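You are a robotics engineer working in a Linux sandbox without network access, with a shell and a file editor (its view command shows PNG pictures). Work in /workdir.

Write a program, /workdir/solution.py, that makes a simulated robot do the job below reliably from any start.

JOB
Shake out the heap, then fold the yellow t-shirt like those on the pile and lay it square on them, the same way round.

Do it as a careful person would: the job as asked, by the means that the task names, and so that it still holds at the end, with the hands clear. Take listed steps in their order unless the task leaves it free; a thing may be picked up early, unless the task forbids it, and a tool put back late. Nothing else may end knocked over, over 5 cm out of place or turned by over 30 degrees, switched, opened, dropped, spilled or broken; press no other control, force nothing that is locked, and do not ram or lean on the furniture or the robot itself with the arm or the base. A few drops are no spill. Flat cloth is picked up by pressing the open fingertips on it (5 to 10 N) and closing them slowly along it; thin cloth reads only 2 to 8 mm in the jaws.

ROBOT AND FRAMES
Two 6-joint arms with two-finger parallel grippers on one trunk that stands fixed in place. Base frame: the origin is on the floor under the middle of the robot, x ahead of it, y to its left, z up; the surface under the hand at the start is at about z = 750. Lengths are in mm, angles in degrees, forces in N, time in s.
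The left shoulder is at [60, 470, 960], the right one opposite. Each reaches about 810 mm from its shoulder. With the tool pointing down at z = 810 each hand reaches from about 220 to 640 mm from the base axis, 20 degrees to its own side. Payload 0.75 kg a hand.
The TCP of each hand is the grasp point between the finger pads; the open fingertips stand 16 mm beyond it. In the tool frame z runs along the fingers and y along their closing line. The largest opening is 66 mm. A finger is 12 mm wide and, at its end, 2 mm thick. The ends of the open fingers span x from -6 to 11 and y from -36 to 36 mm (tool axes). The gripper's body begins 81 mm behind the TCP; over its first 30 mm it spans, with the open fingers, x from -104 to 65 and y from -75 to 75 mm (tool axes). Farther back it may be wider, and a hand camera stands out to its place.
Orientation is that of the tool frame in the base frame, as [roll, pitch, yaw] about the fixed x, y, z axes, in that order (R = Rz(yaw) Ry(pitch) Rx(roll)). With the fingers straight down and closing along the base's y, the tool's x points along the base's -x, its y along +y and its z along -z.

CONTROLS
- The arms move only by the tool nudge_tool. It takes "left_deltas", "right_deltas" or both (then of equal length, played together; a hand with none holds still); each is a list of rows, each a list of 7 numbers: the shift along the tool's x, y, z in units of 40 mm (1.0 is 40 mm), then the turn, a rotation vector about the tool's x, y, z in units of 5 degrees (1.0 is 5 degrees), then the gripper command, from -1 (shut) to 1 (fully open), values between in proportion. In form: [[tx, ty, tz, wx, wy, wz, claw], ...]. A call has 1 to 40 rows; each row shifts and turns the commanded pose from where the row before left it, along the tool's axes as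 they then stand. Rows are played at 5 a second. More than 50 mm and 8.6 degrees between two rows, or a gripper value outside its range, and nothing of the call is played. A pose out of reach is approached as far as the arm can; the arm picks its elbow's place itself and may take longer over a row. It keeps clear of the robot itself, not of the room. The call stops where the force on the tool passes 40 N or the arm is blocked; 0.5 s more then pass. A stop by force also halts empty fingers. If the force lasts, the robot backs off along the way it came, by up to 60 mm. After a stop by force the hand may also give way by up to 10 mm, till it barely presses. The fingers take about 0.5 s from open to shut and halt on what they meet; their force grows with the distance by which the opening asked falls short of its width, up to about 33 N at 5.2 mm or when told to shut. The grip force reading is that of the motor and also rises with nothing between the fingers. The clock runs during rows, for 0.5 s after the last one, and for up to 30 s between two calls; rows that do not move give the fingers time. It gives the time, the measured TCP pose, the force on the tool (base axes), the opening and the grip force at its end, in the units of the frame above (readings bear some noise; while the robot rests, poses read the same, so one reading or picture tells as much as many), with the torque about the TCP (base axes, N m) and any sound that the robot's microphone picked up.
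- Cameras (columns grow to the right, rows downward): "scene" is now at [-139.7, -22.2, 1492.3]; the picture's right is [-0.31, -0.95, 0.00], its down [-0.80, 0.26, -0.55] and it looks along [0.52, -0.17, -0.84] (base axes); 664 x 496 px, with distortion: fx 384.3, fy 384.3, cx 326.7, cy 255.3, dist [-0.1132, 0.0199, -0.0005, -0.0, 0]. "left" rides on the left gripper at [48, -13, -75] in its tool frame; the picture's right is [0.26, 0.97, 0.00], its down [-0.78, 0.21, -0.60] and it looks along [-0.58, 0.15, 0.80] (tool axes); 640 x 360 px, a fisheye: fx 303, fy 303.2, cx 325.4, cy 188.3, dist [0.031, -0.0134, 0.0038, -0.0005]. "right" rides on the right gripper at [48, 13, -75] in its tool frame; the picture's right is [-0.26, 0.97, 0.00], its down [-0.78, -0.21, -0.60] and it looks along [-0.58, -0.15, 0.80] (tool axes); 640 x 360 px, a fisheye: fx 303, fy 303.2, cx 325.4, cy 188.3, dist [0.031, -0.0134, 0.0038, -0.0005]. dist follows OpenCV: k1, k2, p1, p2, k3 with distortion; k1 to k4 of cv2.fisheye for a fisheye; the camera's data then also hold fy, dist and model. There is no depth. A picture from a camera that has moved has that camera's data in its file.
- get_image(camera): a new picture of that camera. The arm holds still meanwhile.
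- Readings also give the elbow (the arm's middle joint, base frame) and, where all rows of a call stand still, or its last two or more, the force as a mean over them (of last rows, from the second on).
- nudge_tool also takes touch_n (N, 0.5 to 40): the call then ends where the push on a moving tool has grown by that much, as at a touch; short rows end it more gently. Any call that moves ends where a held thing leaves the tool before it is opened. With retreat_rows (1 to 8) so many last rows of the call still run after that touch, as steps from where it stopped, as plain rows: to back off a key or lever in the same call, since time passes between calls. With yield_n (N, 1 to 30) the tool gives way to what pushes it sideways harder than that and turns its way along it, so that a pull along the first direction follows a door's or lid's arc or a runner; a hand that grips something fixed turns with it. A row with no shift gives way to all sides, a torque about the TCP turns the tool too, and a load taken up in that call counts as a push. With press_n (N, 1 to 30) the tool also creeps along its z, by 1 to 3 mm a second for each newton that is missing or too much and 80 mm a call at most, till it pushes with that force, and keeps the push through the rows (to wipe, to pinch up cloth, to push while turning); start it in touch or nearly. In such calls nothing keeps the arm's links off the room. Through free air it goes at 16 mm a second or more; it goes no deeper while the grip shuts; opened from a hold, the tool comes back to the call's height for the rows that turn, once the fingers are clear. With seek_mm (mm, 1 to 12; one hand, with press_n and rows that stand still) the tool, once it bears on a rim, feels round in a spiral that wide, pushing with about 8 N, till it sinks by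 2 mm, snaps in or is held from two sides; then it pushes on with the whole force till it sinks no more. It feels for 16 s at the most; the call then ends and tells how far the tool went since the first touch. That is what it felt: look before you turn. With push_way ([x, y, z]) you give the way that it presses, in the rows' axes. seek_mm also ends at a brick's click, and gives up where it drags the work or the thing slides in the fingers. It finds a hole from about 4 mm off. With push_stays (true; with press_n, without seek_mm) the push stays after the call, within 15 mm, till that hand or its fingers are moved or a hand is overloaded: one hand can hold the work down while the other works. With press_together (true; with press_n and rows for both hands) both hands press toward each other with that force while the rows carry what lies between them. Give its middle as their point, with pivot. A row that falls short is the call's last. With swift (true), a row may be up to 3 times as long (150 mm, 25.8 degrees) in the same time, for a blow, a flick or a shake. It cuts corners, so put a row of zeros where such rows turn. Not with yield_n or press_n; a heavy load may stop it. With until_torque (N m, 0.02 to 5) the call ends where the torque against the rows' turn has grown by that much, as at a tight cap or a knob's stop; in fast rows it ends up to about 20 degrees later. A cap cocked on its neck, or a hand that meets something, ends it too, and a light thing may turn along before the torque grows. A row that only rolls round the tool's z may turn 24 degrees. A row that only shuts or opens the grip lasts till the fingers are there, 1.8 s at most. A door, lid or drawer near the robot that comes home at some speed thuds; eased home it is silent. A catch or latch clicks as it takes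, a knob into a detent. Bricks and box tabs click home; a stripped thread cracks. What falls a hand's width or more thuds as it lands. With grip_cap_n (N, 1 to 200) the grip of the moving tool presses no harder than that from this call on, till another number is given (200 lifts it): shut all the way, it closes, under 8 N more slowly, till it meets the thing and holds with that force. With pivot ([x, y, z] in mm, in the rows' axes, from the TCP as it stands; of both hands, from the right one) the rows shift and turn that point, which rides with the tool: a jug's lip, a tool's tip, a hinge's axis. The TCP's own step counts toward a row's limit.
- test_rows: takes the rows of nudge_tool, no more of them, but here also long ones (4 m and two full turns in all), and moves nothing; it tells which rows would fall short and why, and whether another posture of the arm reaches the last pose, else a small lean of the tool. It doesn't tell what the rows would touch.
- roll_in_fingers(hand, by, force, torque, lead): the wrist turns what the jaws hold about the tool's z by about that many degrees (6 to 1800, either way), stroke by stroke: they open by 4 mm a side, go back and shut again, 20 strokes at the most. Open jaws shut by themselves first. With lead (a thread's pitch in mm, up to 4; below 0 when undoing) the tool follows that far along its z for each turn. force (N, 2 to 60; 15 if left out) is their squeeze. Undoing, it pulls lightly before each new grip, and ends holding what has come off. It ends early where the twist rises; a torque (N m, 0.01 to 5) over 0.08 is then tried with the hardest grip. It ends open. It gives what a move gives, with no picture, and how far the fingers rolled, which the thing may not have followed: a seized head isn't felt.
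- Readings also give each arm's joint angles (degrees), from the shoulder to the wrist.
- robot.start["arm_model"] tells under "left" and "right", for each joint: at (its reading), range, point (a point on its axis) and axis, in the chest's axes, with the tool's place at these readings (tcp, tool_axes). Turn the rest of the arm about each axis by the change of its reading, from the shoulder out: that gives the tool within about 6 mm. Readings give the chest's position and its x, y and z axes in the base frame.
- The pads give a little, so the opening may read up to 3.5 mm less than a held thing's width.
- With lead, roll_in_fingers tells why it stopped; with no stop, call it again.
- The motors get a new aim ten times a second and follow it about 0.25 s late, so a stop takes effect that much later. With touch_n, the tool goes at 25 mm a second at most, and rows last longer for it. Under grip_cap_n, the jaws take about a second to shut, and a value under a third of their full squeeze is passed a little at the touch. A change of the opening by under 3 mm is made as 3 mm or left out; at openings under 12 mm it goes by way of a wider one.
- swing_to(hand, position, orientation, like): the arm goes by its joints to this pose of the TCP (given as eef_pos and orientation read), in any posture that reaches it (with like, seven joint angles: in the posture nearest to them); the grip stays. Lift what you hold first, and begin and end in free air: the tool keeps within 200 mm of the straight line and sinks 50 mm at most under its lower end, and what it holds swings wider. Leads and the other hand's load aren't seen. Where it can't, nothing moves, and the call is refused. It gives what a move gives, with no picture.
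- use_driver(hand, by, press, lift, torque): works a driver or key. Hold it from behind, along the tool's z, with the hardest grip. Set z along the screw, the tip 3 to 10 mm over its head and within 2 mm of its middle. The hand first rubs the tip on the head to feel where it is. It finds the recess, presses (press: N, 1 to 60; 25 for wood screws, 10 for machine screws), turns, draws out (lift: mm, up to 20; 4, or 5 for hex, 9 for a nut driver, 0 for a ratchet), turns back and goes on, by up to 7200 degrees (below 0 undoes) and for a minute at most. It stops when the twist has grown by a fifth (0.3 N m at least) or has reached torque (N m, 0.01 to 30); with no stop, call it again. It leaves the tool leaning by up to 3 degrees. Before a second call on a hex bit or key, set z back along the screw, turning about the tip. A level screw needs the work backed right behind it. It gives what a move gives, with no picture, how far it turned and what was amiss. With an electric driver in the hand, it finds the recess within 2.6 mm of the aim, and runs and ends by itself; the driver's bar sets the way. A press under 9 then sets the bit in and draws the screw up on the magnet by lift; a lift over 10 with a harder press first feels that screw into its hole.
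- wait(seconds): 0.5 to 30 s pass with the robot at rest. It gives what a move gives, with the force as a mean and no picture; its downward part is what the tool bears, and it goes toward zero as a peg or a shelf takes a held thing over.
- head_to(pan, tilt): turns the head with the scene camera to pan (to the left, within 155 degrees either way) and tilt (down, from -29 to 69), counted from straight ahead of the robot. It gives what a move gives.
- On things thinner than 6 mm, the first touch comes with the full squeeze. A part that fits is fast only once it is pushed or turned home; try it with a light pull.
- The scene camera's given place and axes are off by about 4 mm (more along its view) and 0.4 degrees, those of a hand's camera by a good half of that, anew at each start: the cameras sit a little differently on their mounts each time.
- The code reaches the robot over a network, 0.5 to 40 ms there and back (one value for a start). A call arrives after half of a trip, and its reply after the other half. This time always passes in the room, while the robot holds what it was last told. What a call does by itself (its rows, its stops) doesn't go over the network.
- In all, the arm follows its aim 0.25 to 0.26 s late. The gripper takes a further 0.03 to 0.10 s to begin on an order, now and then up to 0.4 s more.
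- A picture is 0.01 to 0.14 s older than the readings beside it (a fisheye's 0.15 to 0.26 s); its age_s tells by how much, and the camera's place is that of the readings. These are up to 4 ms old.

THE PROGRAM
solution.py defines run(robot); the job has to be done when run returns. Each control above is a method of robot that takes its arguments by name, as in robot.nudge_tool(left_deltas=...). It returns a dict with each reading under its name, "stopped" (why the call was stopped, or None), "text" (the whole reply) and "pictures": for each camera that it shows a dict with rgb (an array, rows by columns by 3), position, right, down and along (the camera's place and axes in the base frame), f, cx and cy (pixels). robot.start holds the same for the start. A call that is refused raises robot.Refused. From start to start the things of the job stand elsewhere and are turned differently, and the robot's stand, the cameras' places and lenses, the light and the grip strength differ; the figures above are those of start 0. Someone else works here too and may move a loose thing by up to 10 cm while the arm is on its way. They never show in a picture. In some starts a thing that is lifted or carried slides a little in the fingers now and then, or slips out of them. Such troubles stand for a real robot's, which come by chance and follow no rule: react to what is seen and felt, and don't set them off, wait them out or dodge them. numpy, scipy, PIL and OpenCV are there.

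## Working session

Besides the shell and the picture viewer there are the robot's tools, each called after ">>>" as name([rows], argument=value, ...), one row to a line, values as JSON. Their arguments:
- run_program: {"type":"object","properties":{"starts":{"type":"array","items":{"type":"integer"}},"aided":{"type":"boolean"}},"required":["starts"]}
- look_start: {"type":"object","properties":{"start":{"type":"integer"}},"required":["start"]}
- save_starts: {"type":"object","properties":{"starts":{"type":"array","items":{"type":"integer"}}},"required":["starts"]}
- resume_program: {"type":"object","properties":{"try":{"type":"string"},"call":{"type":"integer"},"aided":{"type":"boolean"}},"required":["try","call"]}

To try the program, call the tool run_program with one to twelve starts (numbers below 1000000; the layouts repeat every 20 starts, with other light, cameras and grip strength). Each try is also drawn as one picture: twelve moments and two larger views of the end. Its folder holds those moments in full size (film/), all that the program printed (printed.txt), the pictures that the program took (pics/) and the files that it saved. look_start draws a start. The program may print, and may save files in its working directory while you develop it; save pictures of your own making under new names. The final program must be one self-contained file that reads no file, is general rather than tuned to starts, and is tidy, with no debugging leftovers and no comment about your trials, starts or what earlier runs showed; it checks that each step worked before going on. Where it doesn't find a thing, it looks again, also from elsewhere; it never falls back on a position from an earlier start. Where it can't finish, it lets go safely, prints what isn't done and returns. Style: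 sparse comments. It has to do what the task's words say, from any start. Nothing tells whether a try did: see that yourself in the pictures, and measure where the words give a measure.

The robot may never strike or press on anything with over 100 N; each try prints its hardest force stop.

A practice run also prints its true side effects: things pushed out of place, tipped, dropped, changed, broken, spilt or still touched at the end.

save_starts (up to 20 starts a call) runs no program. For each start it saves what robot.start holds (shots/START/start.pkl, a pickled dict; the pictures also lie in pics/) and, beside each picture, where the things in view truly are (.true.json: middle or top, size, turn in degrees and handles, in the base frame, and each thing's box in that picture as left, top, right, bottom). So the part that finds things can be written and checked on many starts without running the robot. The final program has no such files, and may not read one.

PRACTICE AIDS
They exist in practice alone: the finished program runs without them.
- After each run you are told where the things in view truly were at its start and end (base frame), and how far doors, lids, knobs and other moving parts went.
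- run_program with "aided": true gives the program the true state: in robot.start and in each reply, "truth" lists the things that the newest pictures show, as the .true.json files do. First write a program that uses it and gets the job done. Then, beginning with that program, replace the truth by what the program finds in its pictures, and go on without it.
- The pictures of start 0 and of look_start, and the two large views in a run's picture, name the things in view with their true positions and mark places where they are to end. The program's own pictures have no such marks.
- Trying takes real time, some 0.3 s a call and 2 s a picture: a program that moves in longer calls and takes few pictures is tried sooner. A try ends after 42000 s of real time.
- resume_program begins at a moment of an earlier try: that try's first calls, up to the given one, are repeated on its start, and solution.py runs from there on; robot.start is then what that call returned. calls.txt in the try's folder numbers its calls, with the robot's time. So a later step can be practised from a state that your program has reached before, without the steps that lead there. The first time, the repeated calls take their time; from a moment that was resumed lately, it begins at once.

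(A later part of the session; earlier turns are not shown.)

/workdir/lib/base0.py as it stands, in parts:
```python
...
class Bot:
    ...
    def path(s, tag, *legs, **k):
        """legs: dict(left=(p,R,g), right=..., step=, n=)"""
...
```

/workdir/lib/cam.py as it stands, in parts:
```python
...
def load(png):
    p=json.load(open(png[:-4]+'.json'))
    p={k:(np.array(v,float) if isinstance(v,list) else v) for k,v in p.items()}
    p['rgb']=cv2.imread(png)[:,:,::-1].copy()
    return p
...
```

View /workdir/runs/004_start0/film.png

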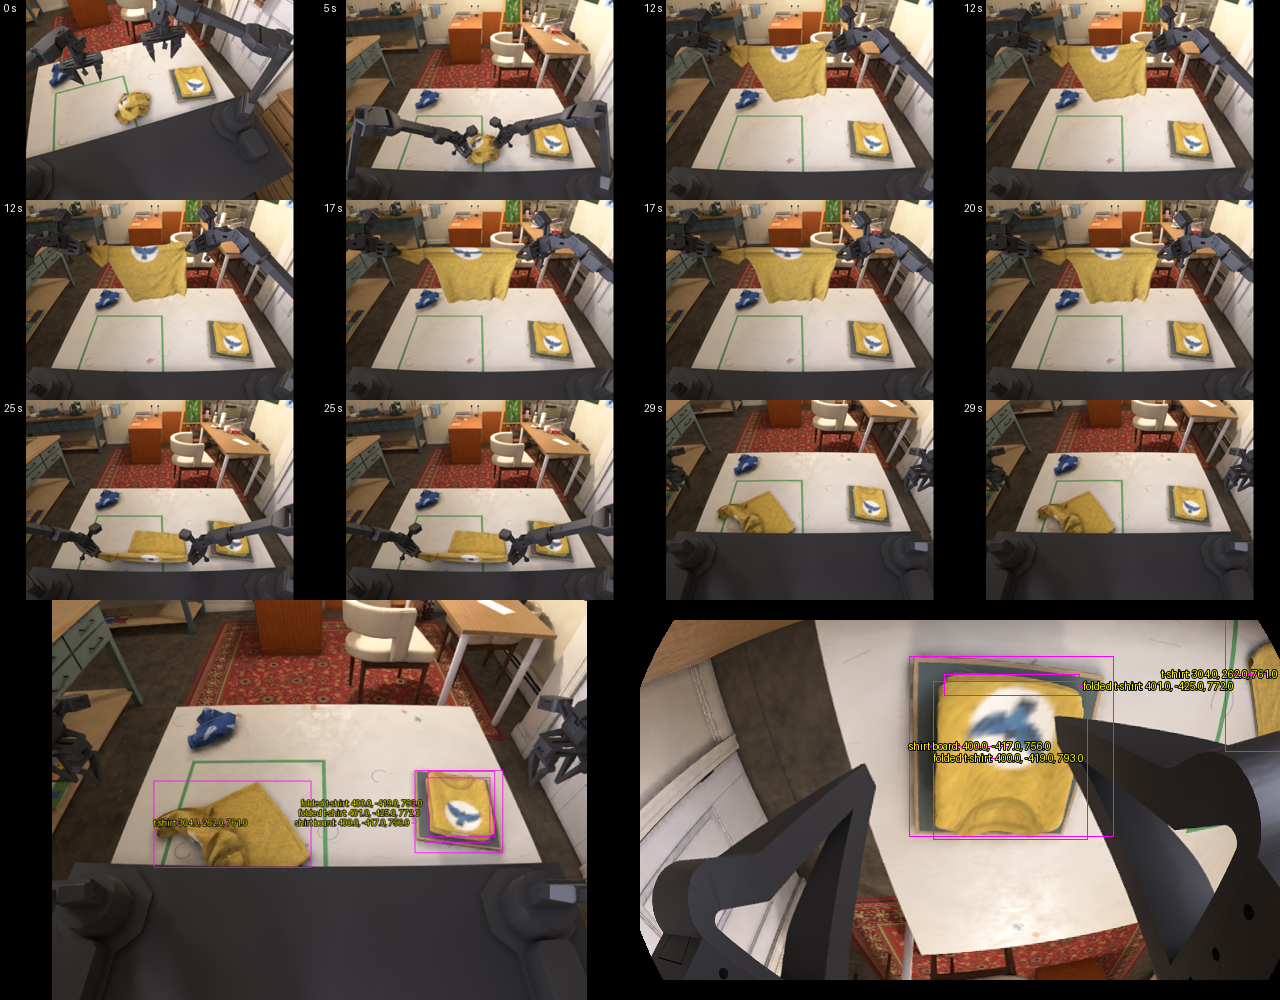

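```bash
cd /workdir; cat > lib/mont.py <<'E'
import sys, cv2, numpy as np
def mont(files, out, cols=3, scale=1.0, crop=None):
    ims=[]
    for f in files:
        im=cv2.imread(f) if isinstance(f,str) else f
        if crop and im.shape[0]==496: im=im[crop[1]:crop[3],crop[0]:crop[2]]
        im=cv2.resize(im,None,fx=scale,fy=scale,interpolation=cv2.INTER_CUBIC if scale>1 else cv2.INTER_AREA)
        if isinstance(f,str): cv2.putText(im,f.replace('runs/','').replace('pics/','').replace('.png',''),(3,14),0,0.45,(255,255,0),1)
        ims.append(im)
    H=max(i.shape[0] for i in ims); W=max(i.shape[1] for i in ims)
    ims=[cv2.copyMakeBorder(i,0,H-i.shape[0],0,W-i.shape[1],0) for i in ims]
    while len(ims)%cols: ims.append(np.zeros_like(ims[0]))
    cv2.imwrite(out,np.vstack([np.hstack(ims[i:i+cols]) for i in range(0,len(ims),cols)]))
E
python3 - <<'E'
import sys; sys.path.insert(0,'/workdir/lib')
from mont import *
r='runs/004_start0/pics/'
mont([r+'003_left.png',r+'004_right.png',r+'014_scene.png',r+'009_left.png',r+'010_right.png',r+'027_scene.png','runs/004_start9/pics/014_scene.png','runs/004_start5/pics/014_scene.png','runs/004_start9/pics/024_scene.png'],'tmp/o.png',3,1.0,(10,70,650,430))
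E
grep -B1 -A3 -E "stretch" runs/004_start9/printed.txt | cut -c1-150 | head -32; sed -n 1,200p runs/004_start9/calls.txt | tail -5
```

```text
get_image  dt 2.5 02:11:18 clock None stop None
nudge_tool stretch dt 13.1 02:11:31 clock 12.9 stop None
    l [ 480.  282. 1265.] err [ 0.  -8.3 -5. ] [-0.6  0.8 -1.2] F [7.0, -4.0, 4.8] w 4.0 18.0
    r [ 477. -121. 1264.] err [-2.7  9.4 -6.3] [-0.2  0.9  1.3] F [7.7, 9.8, 6.7] w 7.0 19.2
     [[480, 125, 996], [446, -104, 1051], [475, -121, 1257], [469, 289, 1258]] [502.0, 77.0, 1188.0] 0.16 1293.0
nudge_tool stretch dt 12.2 02:11:44 clock 13.7 stop None
    l [ 478.  290. 1264.] err [ -2.2 -20.1  -6. ] [-1.   1.  -2.8] F [7.2, -11.1, 5.4] w 4.2 19.2
    r [ 472. -132. 1261.] err [-7.7 18.4 -9.1] [-0.2  1.4  2.3] F [9.7, 13.8, 7.2] w 7.3 19.3
     [[470, 129, 1007], [449, -114, 1049], [469, -133, 1254], [466, 297, 1256]] [495.0, 77.0, 1194.0] 0.17 1291.0
nudge_tool stretch dt 16.7 02:12:00 clock 14.6 stop None
    l [ 474.  299. 1263.] err [ -6.4 -31.4  -7.1] [-1.6  1.3 -4.4] F [6.1, -13.7, 4.1] w 4.4 19.1
    r [ 465. -139. 1259.] err [-15.   31.1 -11.3] [0.1 1.8 4.1] F [8.9, 18.5, 7.7] w 7.3 19.2
     [[456, 133, 1016], [433, -107, 1049], [462, -140, 1252], [462, 306, 1255]] [487.0, 79.0, 1199.0] 0.18 1287.0
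nudge_tool stretch dt 11.9 02:12:12 clock 15.3 stop None
    l [ 470.  305. 1264.] err [ -9.8 -44.8  -6.1] [-2.2  1.4 -6.3] F [6.5, -20.7, 5.6] w 5.1 20.9
    r [ 460. -147. 1257.] err [-20.   43.3 -12.7] [0.9 2.1 5.7] F [9.2, 23.9, 7.6] w 7.7 19.5
     [[457, 133, 1023], [428, -110, 1051], [456, -148, 1250], [459, 312, 1256]] [487.0, 77.0, 1201.0] 0.18 1285.0
nudge_tool stretch dt 24.8 02:12:37 clock 16.8 stop stopped in row 1 (right hand): the held thing left the tool; the commanded pose is now the measure
    l [ 483.  372. 1265.] err [ 3.3  2.4 -5.4] [-0.6  0.5  0.1] F [2.2, -0.5, 3.1] w 3.3 16.9
    r [ 483. -212. 1265.] err [ 3.3 -1.9 -4.6] [0.3 0.6 0.1] F [-1.0, -1.1, -1.5] w 0.0 19.6
     [[523, 379, 937], [471, 288, 788], [501, 212, 840], [471, 377, 1257]] [553.0, 340.0, 1047.0] 0.13 1274.0
nudge_tool stretch dt 10.7 02:12:48 clock 17.5 stop None
    l [ 487.  392. 1262.] err [ 6.8  1.8 -8.4] [-0.4  1.1 -0. ] F [6.9, -2.0, 6.1] w 3.3 16.3
    r [ 487. -230. 1262.] err [ 6.6  0.4 -8.3] [0.4 1.1 0. ] F [6.8, 4.8, 6.7] w 0.0 19.8
     [[541, 523, 967], [471, 463, 782], [570, 431, 822], [474, 396, 1254]] [557.0, 448.0, 1054.0] 0.12 1270.0
23 24.2 s nudge_tool
24 24.2 s get_image
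25 25.0 s nudge_tool
26 26.1 s head_to
27 26.2 s get_image
```

View /workdir/tmp/o.png

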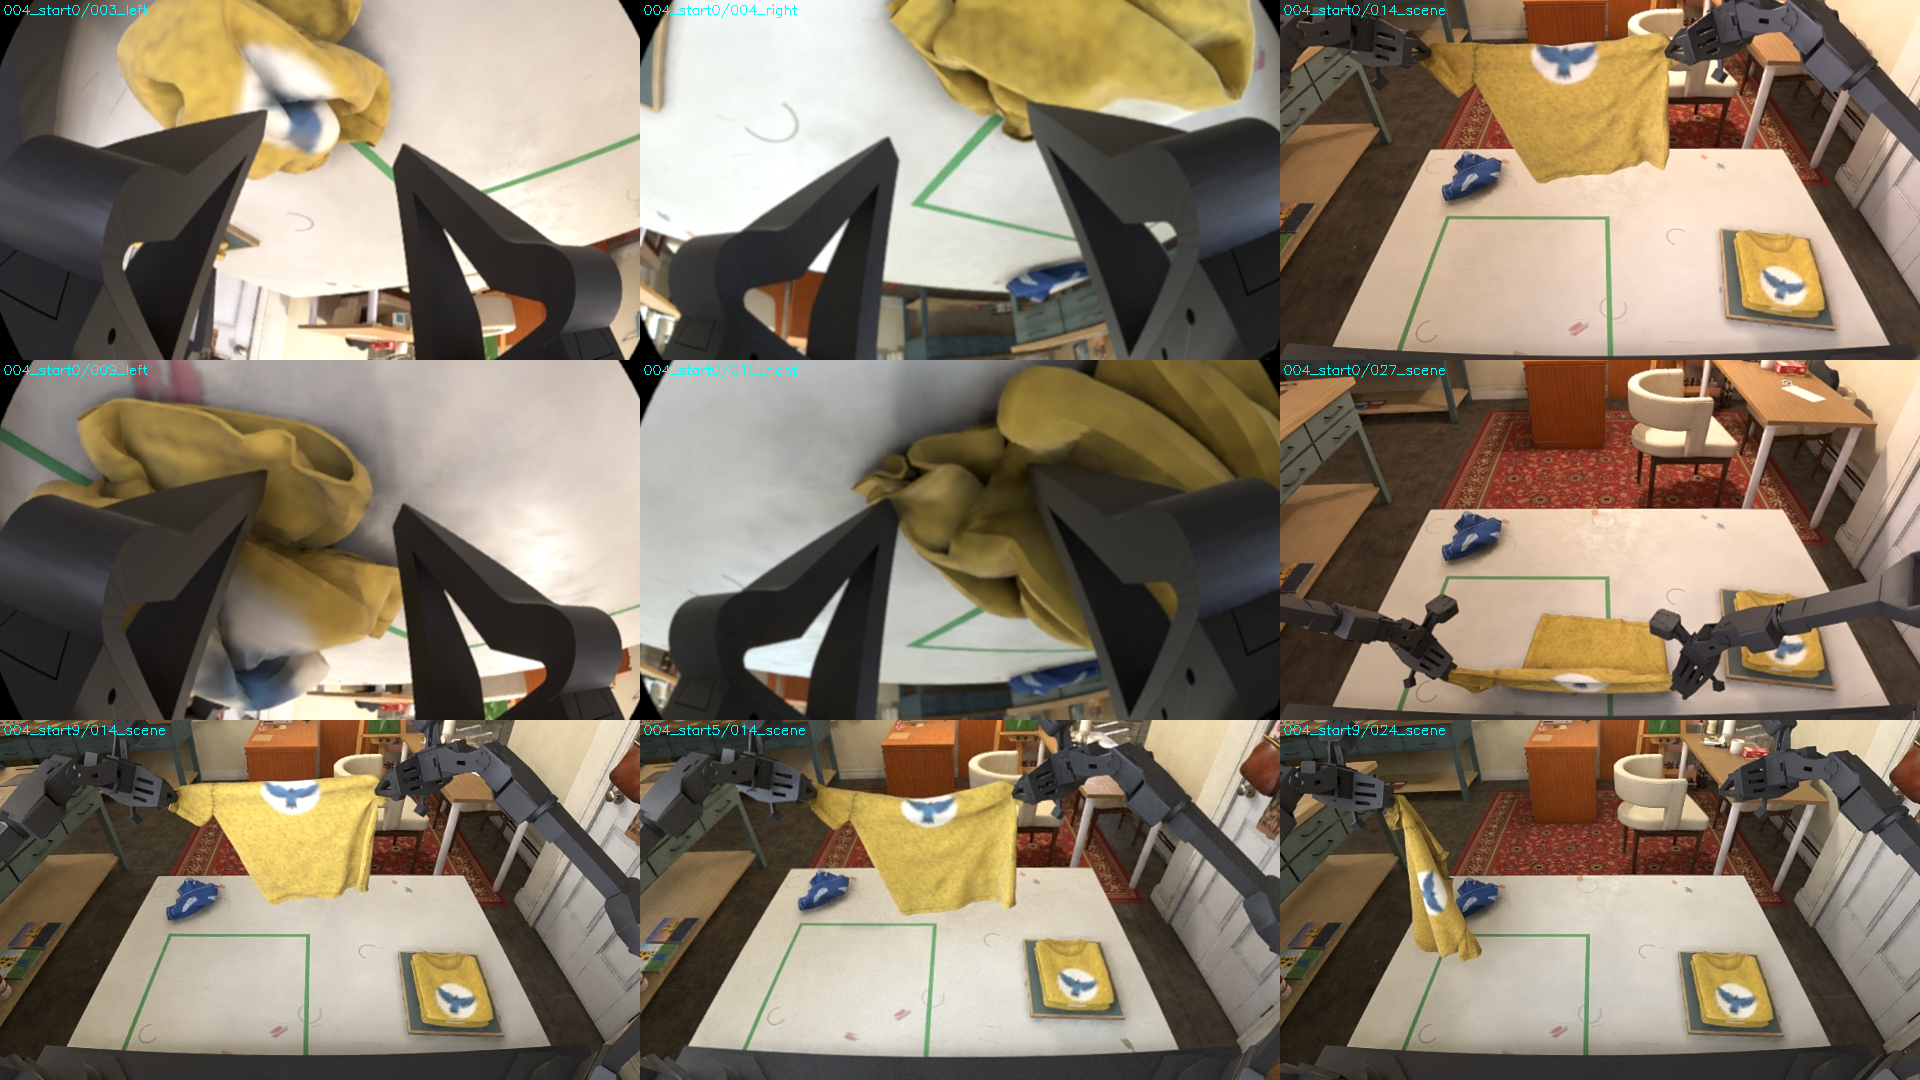

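```bash
cd /workdir; cat > lib/base0.py <<'E'
import time, json, pickle
import numpy as np
from scipy.spatial.transform import Rotation as Rot

SH = {'left': np.array([60., 470, 960]), 'right': np.array([60., -470, 960])}
S = {'left': 1, 'right': -1}
DOWN = np.diag([-1., 1, -1])
KNOWN = ('clock', 'left_', 'right_', 'chest', 'head pan', 'left joints allow', 'right joints allow')

def rot(axis, deg):
    a = np.asarray(axis, float)
    return Rot.from_rotvec(a / np.linalg.norm(a) * np.radians(deg)).as_matrix()

def unit(v):
    v = np.asarray(v, float); return v / (np.linalg.norm(v) + 1e-9)

def dirv(a):
    return np.array([np.cos(np.radians(a)), np.sin(np.radians(a))])

def ang(v):
    return np.degrees(np.arctan2(v[1], v[0]))

def ori(yaw, tilt):
    return rot([0, 0, 1], yaw) @ rot([0, -1, 0], tilt) @ DOWN

def radial(h, p):
    return np.degrees(np.arctan2(p[1] - SH[h][1], p[0] - SH[h][0]))

def need(h, p, yaw, lo=0, lim=590):
    ts = np.arange(lo, 120, 1.)
    d = np.array([np.linalg.norm(np.asarray(p) - 216 * ori(yaw, t)[:, 2] - SH[h]) for t in ts])
    return ts[np.argmax(d < lim)] if (d < lim).any() else ts[np.argmin(d)]

def P(h, p, g, yaw=None, lo=0):
    yaw = radial(h, p) if yaw is None else yaw
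    return np.array(p, float), ori(yaw, need(h, p, yaw, lo)), g

class Bot:
    def __init__(s, robot):
        s.r = robot; s.last = robot.start; s.truth = robot.start.get('truth'); s.n = 0
        s.cmd = {h: s.pose(h) for h in SH}
        s.grip = {h: s.last[h + '_gripper_width'] / 33 - 1 if s.last[h + '_gripper_width'] > 12 else -1 for h in SH}
    def pose(s, h):
        R = Rot.from_euler('xyz', s.last[h + '_orientation'], degrees=True).as_matrix()
        return np.array(s.last[h + '_eef_pos'], float) + 16 * R[:, 2], R
    def err(s, h):
        return s.pose(h)[0] - s.cmd[h][0]
    def shirt(s):
        return [t for t in s.truth if t['name'] == 't-shirt'][0]
    def call(s, name, tag='', **k):
        t = time.time(); r = getattr(s.r, name)(**k); s.n += 1
        if 'left_eef_pos' in r: s.last = r
        if r.get('truth') and any(t['name'] == 't-shirt' for t in r['truth']): s.truth = r['truth']
        print(f'#{s.n}', name, tag, 'dt %.0f' % (time.time() - t), time.strftime('%H:%M'), 'clock', r.get('clock'), 'stop', r.get('stopped'))
        for l in r['text'].split('\n'):
            if not l.startswith(KNOWN) and l != 'taken': print('    TEXT', l)
        if 'left_eef_pos' in r:
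            for h in SH:
                if h + '_deltas' not in k: continue
                p, R = s.pose(h)
                print('   ', h[0], np.round(p), 'err', np.round(p - s.cmd[h][0]), np.round(np.degrees(Rot.from_matrix(R @ s.cmd[h][1].T).as_rotvec()), 1), 'F', s.last[h + '_contact_force'], 'w', s.last[h + '_gripper_width'], s.last[h + '_finger_force'])
        for t in r.get('truth', []) or []:
            if t.get('name') == 't-shirt': print('    T', np.array(t['own_corners'], int).tolist(), t['neck'], t['lies_open'], t['top_z'])
        return r
    def path(s, tag, *legs, **k):
        rows = {h: [] for h in SH}
        used = [h for h in SH if any(h in l for l in legs)]
        big = 3 if k.get('swift') else 1
        for leg in legs:
            n = leg.get('n', 1)
            goal = {h: leg.get(h, (*s.cmd[h], s.grip[h])) for h in used}
            goal = {h: (g(s, h) if callable(g) else g) for h, g in goal.items()}
            for h, (p, R, g) in goal.items():
                p0, R0 = s.cmd[h]
                d = np.linalg.norm((p - 16 * R[:, 2]) - (p0 - 16 * R0[:, 2]))
                n = max(n, d / leg.get('step', 46 * big), np.degrees(Rot.from_matrix(R0.T @ R).magnitude()) / (8.3 * big))
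            n = int(np.ceil(n - 1e-6))
            for h, (p, R, g) in goal.items():
                p0, R0 = s.cmd[h]; w = Rot.from_matrix(R0.T @ R).as_rotvec() / n
                Rc = R0; g0 = s.grip[h]
                for i in range(n):
                    Rn = Rc @ Rot.from_rotvec(w).as_matrix()
                    d = (p - p0) / n - 16 * (Rn[:, 2] - Rc[:, 2])
                    rows[h].append([float(x) for x in (*(Rc.T @ d / 40), *(np.degrees(w) / 5), np.clip(g0 + (g - g0) * (i + 1) / n, -1, 1))])
                    Rc = Rn
                s.cmd[h] = (np.array(p, float), R); s.grip[h] = g
        for i in range(0, len(rows[used[0]]), 40):
            r = s.call('nudge_tool', tag, **{h + '_deltas': rows[h][i:i + 40] for h in used}, **k)
            if r['stopped']: break
        if r['stopped'] or any(np.linalg.norm(s.err(h)) > 45 for h in used):
            print('    RESYNC')
            for h in used: s.cmd[h] = s.pose(h)
        return r
    def snap(s, cam='scene', tag=''):
        return s.call('get_image', tag, camera=cam)['pictures'][cam]

def by(d=(0, 0, 0), g=None, back=0):
    return lambda s, h: (s.cmd[h][0] + np.array(d, float) - back * s.cmd[h][1][:, 2], s.cmd[h][1], s.grip[h] if g is None else g)

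def pinch(b, G, width=46, z=742, rows=3, yaw={}, lo=15, above=850):
    g = width / 33 - 1
    T = {h: P(h, [*G[h], z], g, yaw.get(h), lo) for h in G}
    b.path('above', {h: (np.array([*G[h], above]), T[h][1], g) for h in G})
    b.path('down', {h: (T[h][0] + [0, 0, 25], T[h][1], g) for h in G}, T)
    b.path('shut', dict({h: by((0, 0, 4), -1) for h in G}, n=rows), {})

def release(b, hands, g=0.2):
    b.path('open', {h: by(g=g) for h in hands}, {h: by((0, 0, 25), back=50) for h in hands}, {h: by((0, 0, 45)) for h in hands})

def park(b):
    b.path('park', {h: P(h, [280, S[h] * 500, 1030], 0.4, yaw=-S[h] * 10) for h in SH}, swift=True)

def pair(c, half, z, a=0, lo=0):
    n = dirv(a + 90)
    return {h: P(h, [*(np.array(c, float) + S[h] * half * n), z], -1, lo=lo) for h in SH}

def stretch(b, c, half, z, a=0, lo=55, step=30, most=290):
    n = dirv(a + 90)
    while half < most:
        half += step
        b.path('stretch', pair(c, half, z, a, lo))
        pull = (b.err('right') - b.err('left'))[:2] @ n
        if pull > 16: return half - (pull - 8) / 2
    return half

def shake(b, c, half, z, a=0, lo=55):
    b.path('shake', *[l for dz in (60, -50, 60, -50) for l in (pair(c, half, z + dz, a, lo), {})], pair(c, half, z, a, lo), swift=True)
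E
cat lib/base0.py > solution.py; cat >> solution.py <<'E'

def run(robot):
    b = Bot(robot)
    t = b.shirt()
    var = {338: 0, 488: 1, 410: 2, 422: 3, 362: 4, 330: 5, 444: 6, 450: 7}[int(t['centre'][0])]
    b.call('head_to', pan=0, tilt=47)
    park(b)
    b.snap(tag='heap')
    if var == 0:
        for h in ('left',):
            for yaw, tilt, y in ((0, 0, 200), (-90, 0, 200), (-45, 20, 200), (-90, 30, 0), (180, 0, 300)):
                for x in (170, 200, 230, 260):
                    p0, R0 = b.cmd[h]; R = ori(yaw, tilt); p = np.array([x, y, 750.]) - 16 * R[:, 2]
                    r1 = [*(R0.T @ (p + [0, 0, 200] - (p0 - 16 * R0[:, 2])) / 40), *(np.degrees(Rot.from_matrix(R0.T @ R).as_rotvec()) / 5), 0]
                    r2 = [*(R.T @ np.array([0, 0, -200.]) / 40), 0, 0, 0, 0]
                    try: print('PROBE', yaw, tilt, x, y, robot.test_rows(left_deltas=[[float(v) for v in r1], [float(v) for v in r2]])['text'])
                    except robot.Refused as e: print('PROBE refused', e)
    c = np.array(t['centre']); oc = np.array(t['own_corners'])
    inset = (8, 0)[var % 2]
    G = {h: q[:2] + inset * unit((c - q)[:2]) for h, q in (('right', oc[2]), ('left', oc[3]))}
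    pinch(b, G, width=(46, 36)[var % 2], above=880)
    half = np.linalg.norm(G['left'] - G['right']) / 2 + 20
    c = (480, 80)
    b.path('lift', {h: by((0, 0, 90)) for h in SH}, pair(c, half, 1230, 0, 55))
    half = stretch(b, c, half, 1230)
    shake(b, c, half, 1230)
    b.snap(tag='hangA')
    b.path('lay', pair((620, 80), half, 1100, 0, 55), pair((290, 80), half, 790, 0, 0))
    release(b, SH)
    park(b)
    b.snap(tag='afterA')
    oc = np.array(b.shirt()['own_corners'])[:, :2]
    hem = oc[:2][np.argsort(oc[:2, 1])]
    e = unit(hem[1] - hem[0]); up = np.array([-e[1], e[0]])
    if up @ (np.array(b.shirt()['centre'][:2]) - hem[0]) < 0: up = -up
    ins = (10, 16)[var // 2 % 2]
    G = {'right': hem[0] + ins * (e + up), 'left': hem[1] + ins * (-e + up)}
    pinch(b, G, width=(46, 60)[var // 2 % 2], rows=(3, 5)[var // 4])
    half = np.linalg.norm(G['left'] - G['right']) / 2 - 10
    a = -15; end = np.array([665., 30]); c = end - 330 * dirv(a)
    b.path('lift', {h: by((0, 0, 90)) for h in SH}, pair(c + [60, 0], half, 1230, a, 45))
    half = stretch(b, c + [60, 0], half, 1230, a, 45, step=15)
    shake(b, c + [60, 0], half, 1240, a, 45)
    b.snap(tag='hangB')
    b.path('layB', pair(end - 440 * dirv(a), half, 1200, a, 30), {}, pair(end - 380 * dirv(a), half, 1120, a, 30), pair(end - 60 * dirv(a), half, 830, a, 30), pair(end, half, 775, a, 30))
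    b.snap(tag='laid')
    release(b, SH)
    park(b)
    b.snap(tag='afterB')
E
cat > lib/fake.py <<'E'
import pickle, json, numpy as np
from scipy.spatial.transform import Rotation as Rot
SH = {'left': np.array([60., 470, 960]), 'right': np.array([60., -470, 960])}
class Fake:
    class Refused(Exception): pass
    def __init__(s, n):
        s.start = pickle.load(open(f'/workdir/shots/{n}/start.pkl', 'rb'))
        s.truth = json.load(open(f'/workdir/shots/{n}/pics/000_scene.true.json'))['things']
        s.start['truth'] = s.truth
        s.p = {h: np.array(s.start[h + '_eef_pos']) for h in SH}
        s.R = {h: Rot.from_euler('xyz', s.start[h + '_orientation'], degrees=True).as_matrix() for h in SH}
        s.g = {h: 1 for h in SH}; s.t = 0; s.hook = None
    def reply(s):
        r = dict(stopped=None, text='clock: 0', clock=round(s.t, 1), pictures={}, truth=s.truth)
        for h in SH:
            r[h + '_eef_pos'] = list(s.p[h]); r[h + '_orientation'] = list(Rot.from_matrix(s.R[h]).as_euler('xyz', degrees=True))
            r[h + '_contact_force'] = [0, 0, 0]; r[h + '_gripper_width'] = max(3, 33 * (s.g[h] + 1)); r[h + '_finger_force'] = 0
        return r
    def head_to(s, **k): s.t += 1; return s.reply()
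    def wait(s, seconds): s.t += seconds; return s.reply()
    def test_rows(s, **k): return dict(text='ok')
    def get_image(s, camera): return dict(text='taken', stopped=None, truth=s.truth, pictures={camera: s.start['pictures'][camera]})
    def nudge_tool(s, left_deltas=None, right_deltas=None, swift=False, **k):
        D = {h: d for h, d in (('left', left_deltas), ('right', right_deltas)) if d is not None}
        n = {len(d) for d in D.values()}; assert len(n) == 1; n = n.pop(); assert 1 <= n <= 40
        for i in range(n):
            for h, d in D.items():
                r = np.array(d[i]); f = 3 if swift else 1
                assert np.linalg.norm(r[:3]) * 40 <= 50 * f and np.linalg.norm(r[3:6]) * 5 <= 8.6 * f and abs(r[6]) <= 1, r
                s.p[h] = s.p[h] + s.R[h] @ r[:3] * 40; s.R[h] = s.R[h] @ Rot.from_rotvec(np.radians(r[3:6] * 5)).as_matrix(); s.g[h] = r[6]
                w = s.p[h] - 200 * s.R[h][:, 2]
                if np.linalg.norm(w - SH[h]) > 602: print('   WARN reach', h, i, np.round(s.p[h]), round(np.linalg.norm(w - SH[h])))
            box = {h: s.p[h] + np.array([[x, y, z] for x in (-60, 0, 50) for y in (-75, -37, 0, 37, 75) for z in (-81, -111)] + [[-104, 0, -100], [65, 0, -81]]) @ s.R[h].T for h in SH}
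            dd = np.linalg.norm(box['left'][:, None] - box['right'][None], axis=2).min()
            if dd < 40: print('   WARN hands', i, round(dd))
            for h in D:
                if box[h][:, 2].min() < 765: print('   WARN body low', h, i, round(box[h][:, 2].min()))
        s.t += n * .2 + .5
        if s.hook: s.hook(s)
        return s.reply()
E
python3 - <<'E' | grep -E "WARN|#|Error" | cut -c1-100 | head -70
import sys; sys.path[:0]=['/workdir/lib','/workdir']
import fake, solution
solution.stretch=lambda b,c,half,*a,**k: 200 if half>100 else 145
f=fake.Fake(0)
def hook(s):
    if s.t>17: s.truth[0]['own_corners'][:2]=[[470,200,750],[440,-80,750]]
f.hook=hook
solution.run(f)
E
```

```text
#1 head_to  dt 0 02:23 clock 1 stop None
#2 nudge_tool park dt 0 02:23 clock 2.1 stop None
#3 get_image heap dt 0 02:23 clock None stop None
#4 nudge_tool above dt 0 02:23 clock 4.8 stop None
#5 nudge_tool down dt 0 02:23 clock 6.1 stop None
#6 nudge_tool shut dt 0 02:23 clock 7.4 stop None
#7 nudge_tool lift dt 0 02:23 clock 10.3 stop None
#8 nudge_tool shake dt 0 02:23 clock 12.6 stop None
#9 get_image hangA dt 0 02:23 clock None stop None
#10 nudge_tool lay dt 0 02:23 clock 16.1 stop None
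#11 nudge_tool open dt 0 02:23 clock 17.4 stop None
#12 nudge_tool park dt 0 02:23 clock 18.5 stop None
#13 get_image afterA dt 0 02:23 clock None stop None
#14 nudge_tool above dt 0 02:23 clock 21.2 stop None
#15 nudge_tool down dt 0 02:23 clock 22.3 stop None
#16 nudge_tool shut dt 0 02:23 clock 23.6 stop None
#17 nudge_tool lift dt 0 02:23 clock 26.3 stop None
#18 nudge_tool shake dt 0 02:23 clock 28.6 stop None
#19 get_image hangB dt 0 02:23 clock None stop None
#20 nudge_tool layB dt 0 02:23 clock 33.1 stop None
#21 get_image laid dt 0 02:23 clock None stop None
#22 nudge_tool open dt 0 02:23 clock 34.4 stop None
#23 nudge_tool park dt 0 02:23 clock 35.7 stop None
#24 get_image afterB dt 0 02:23 clock None stop None
```

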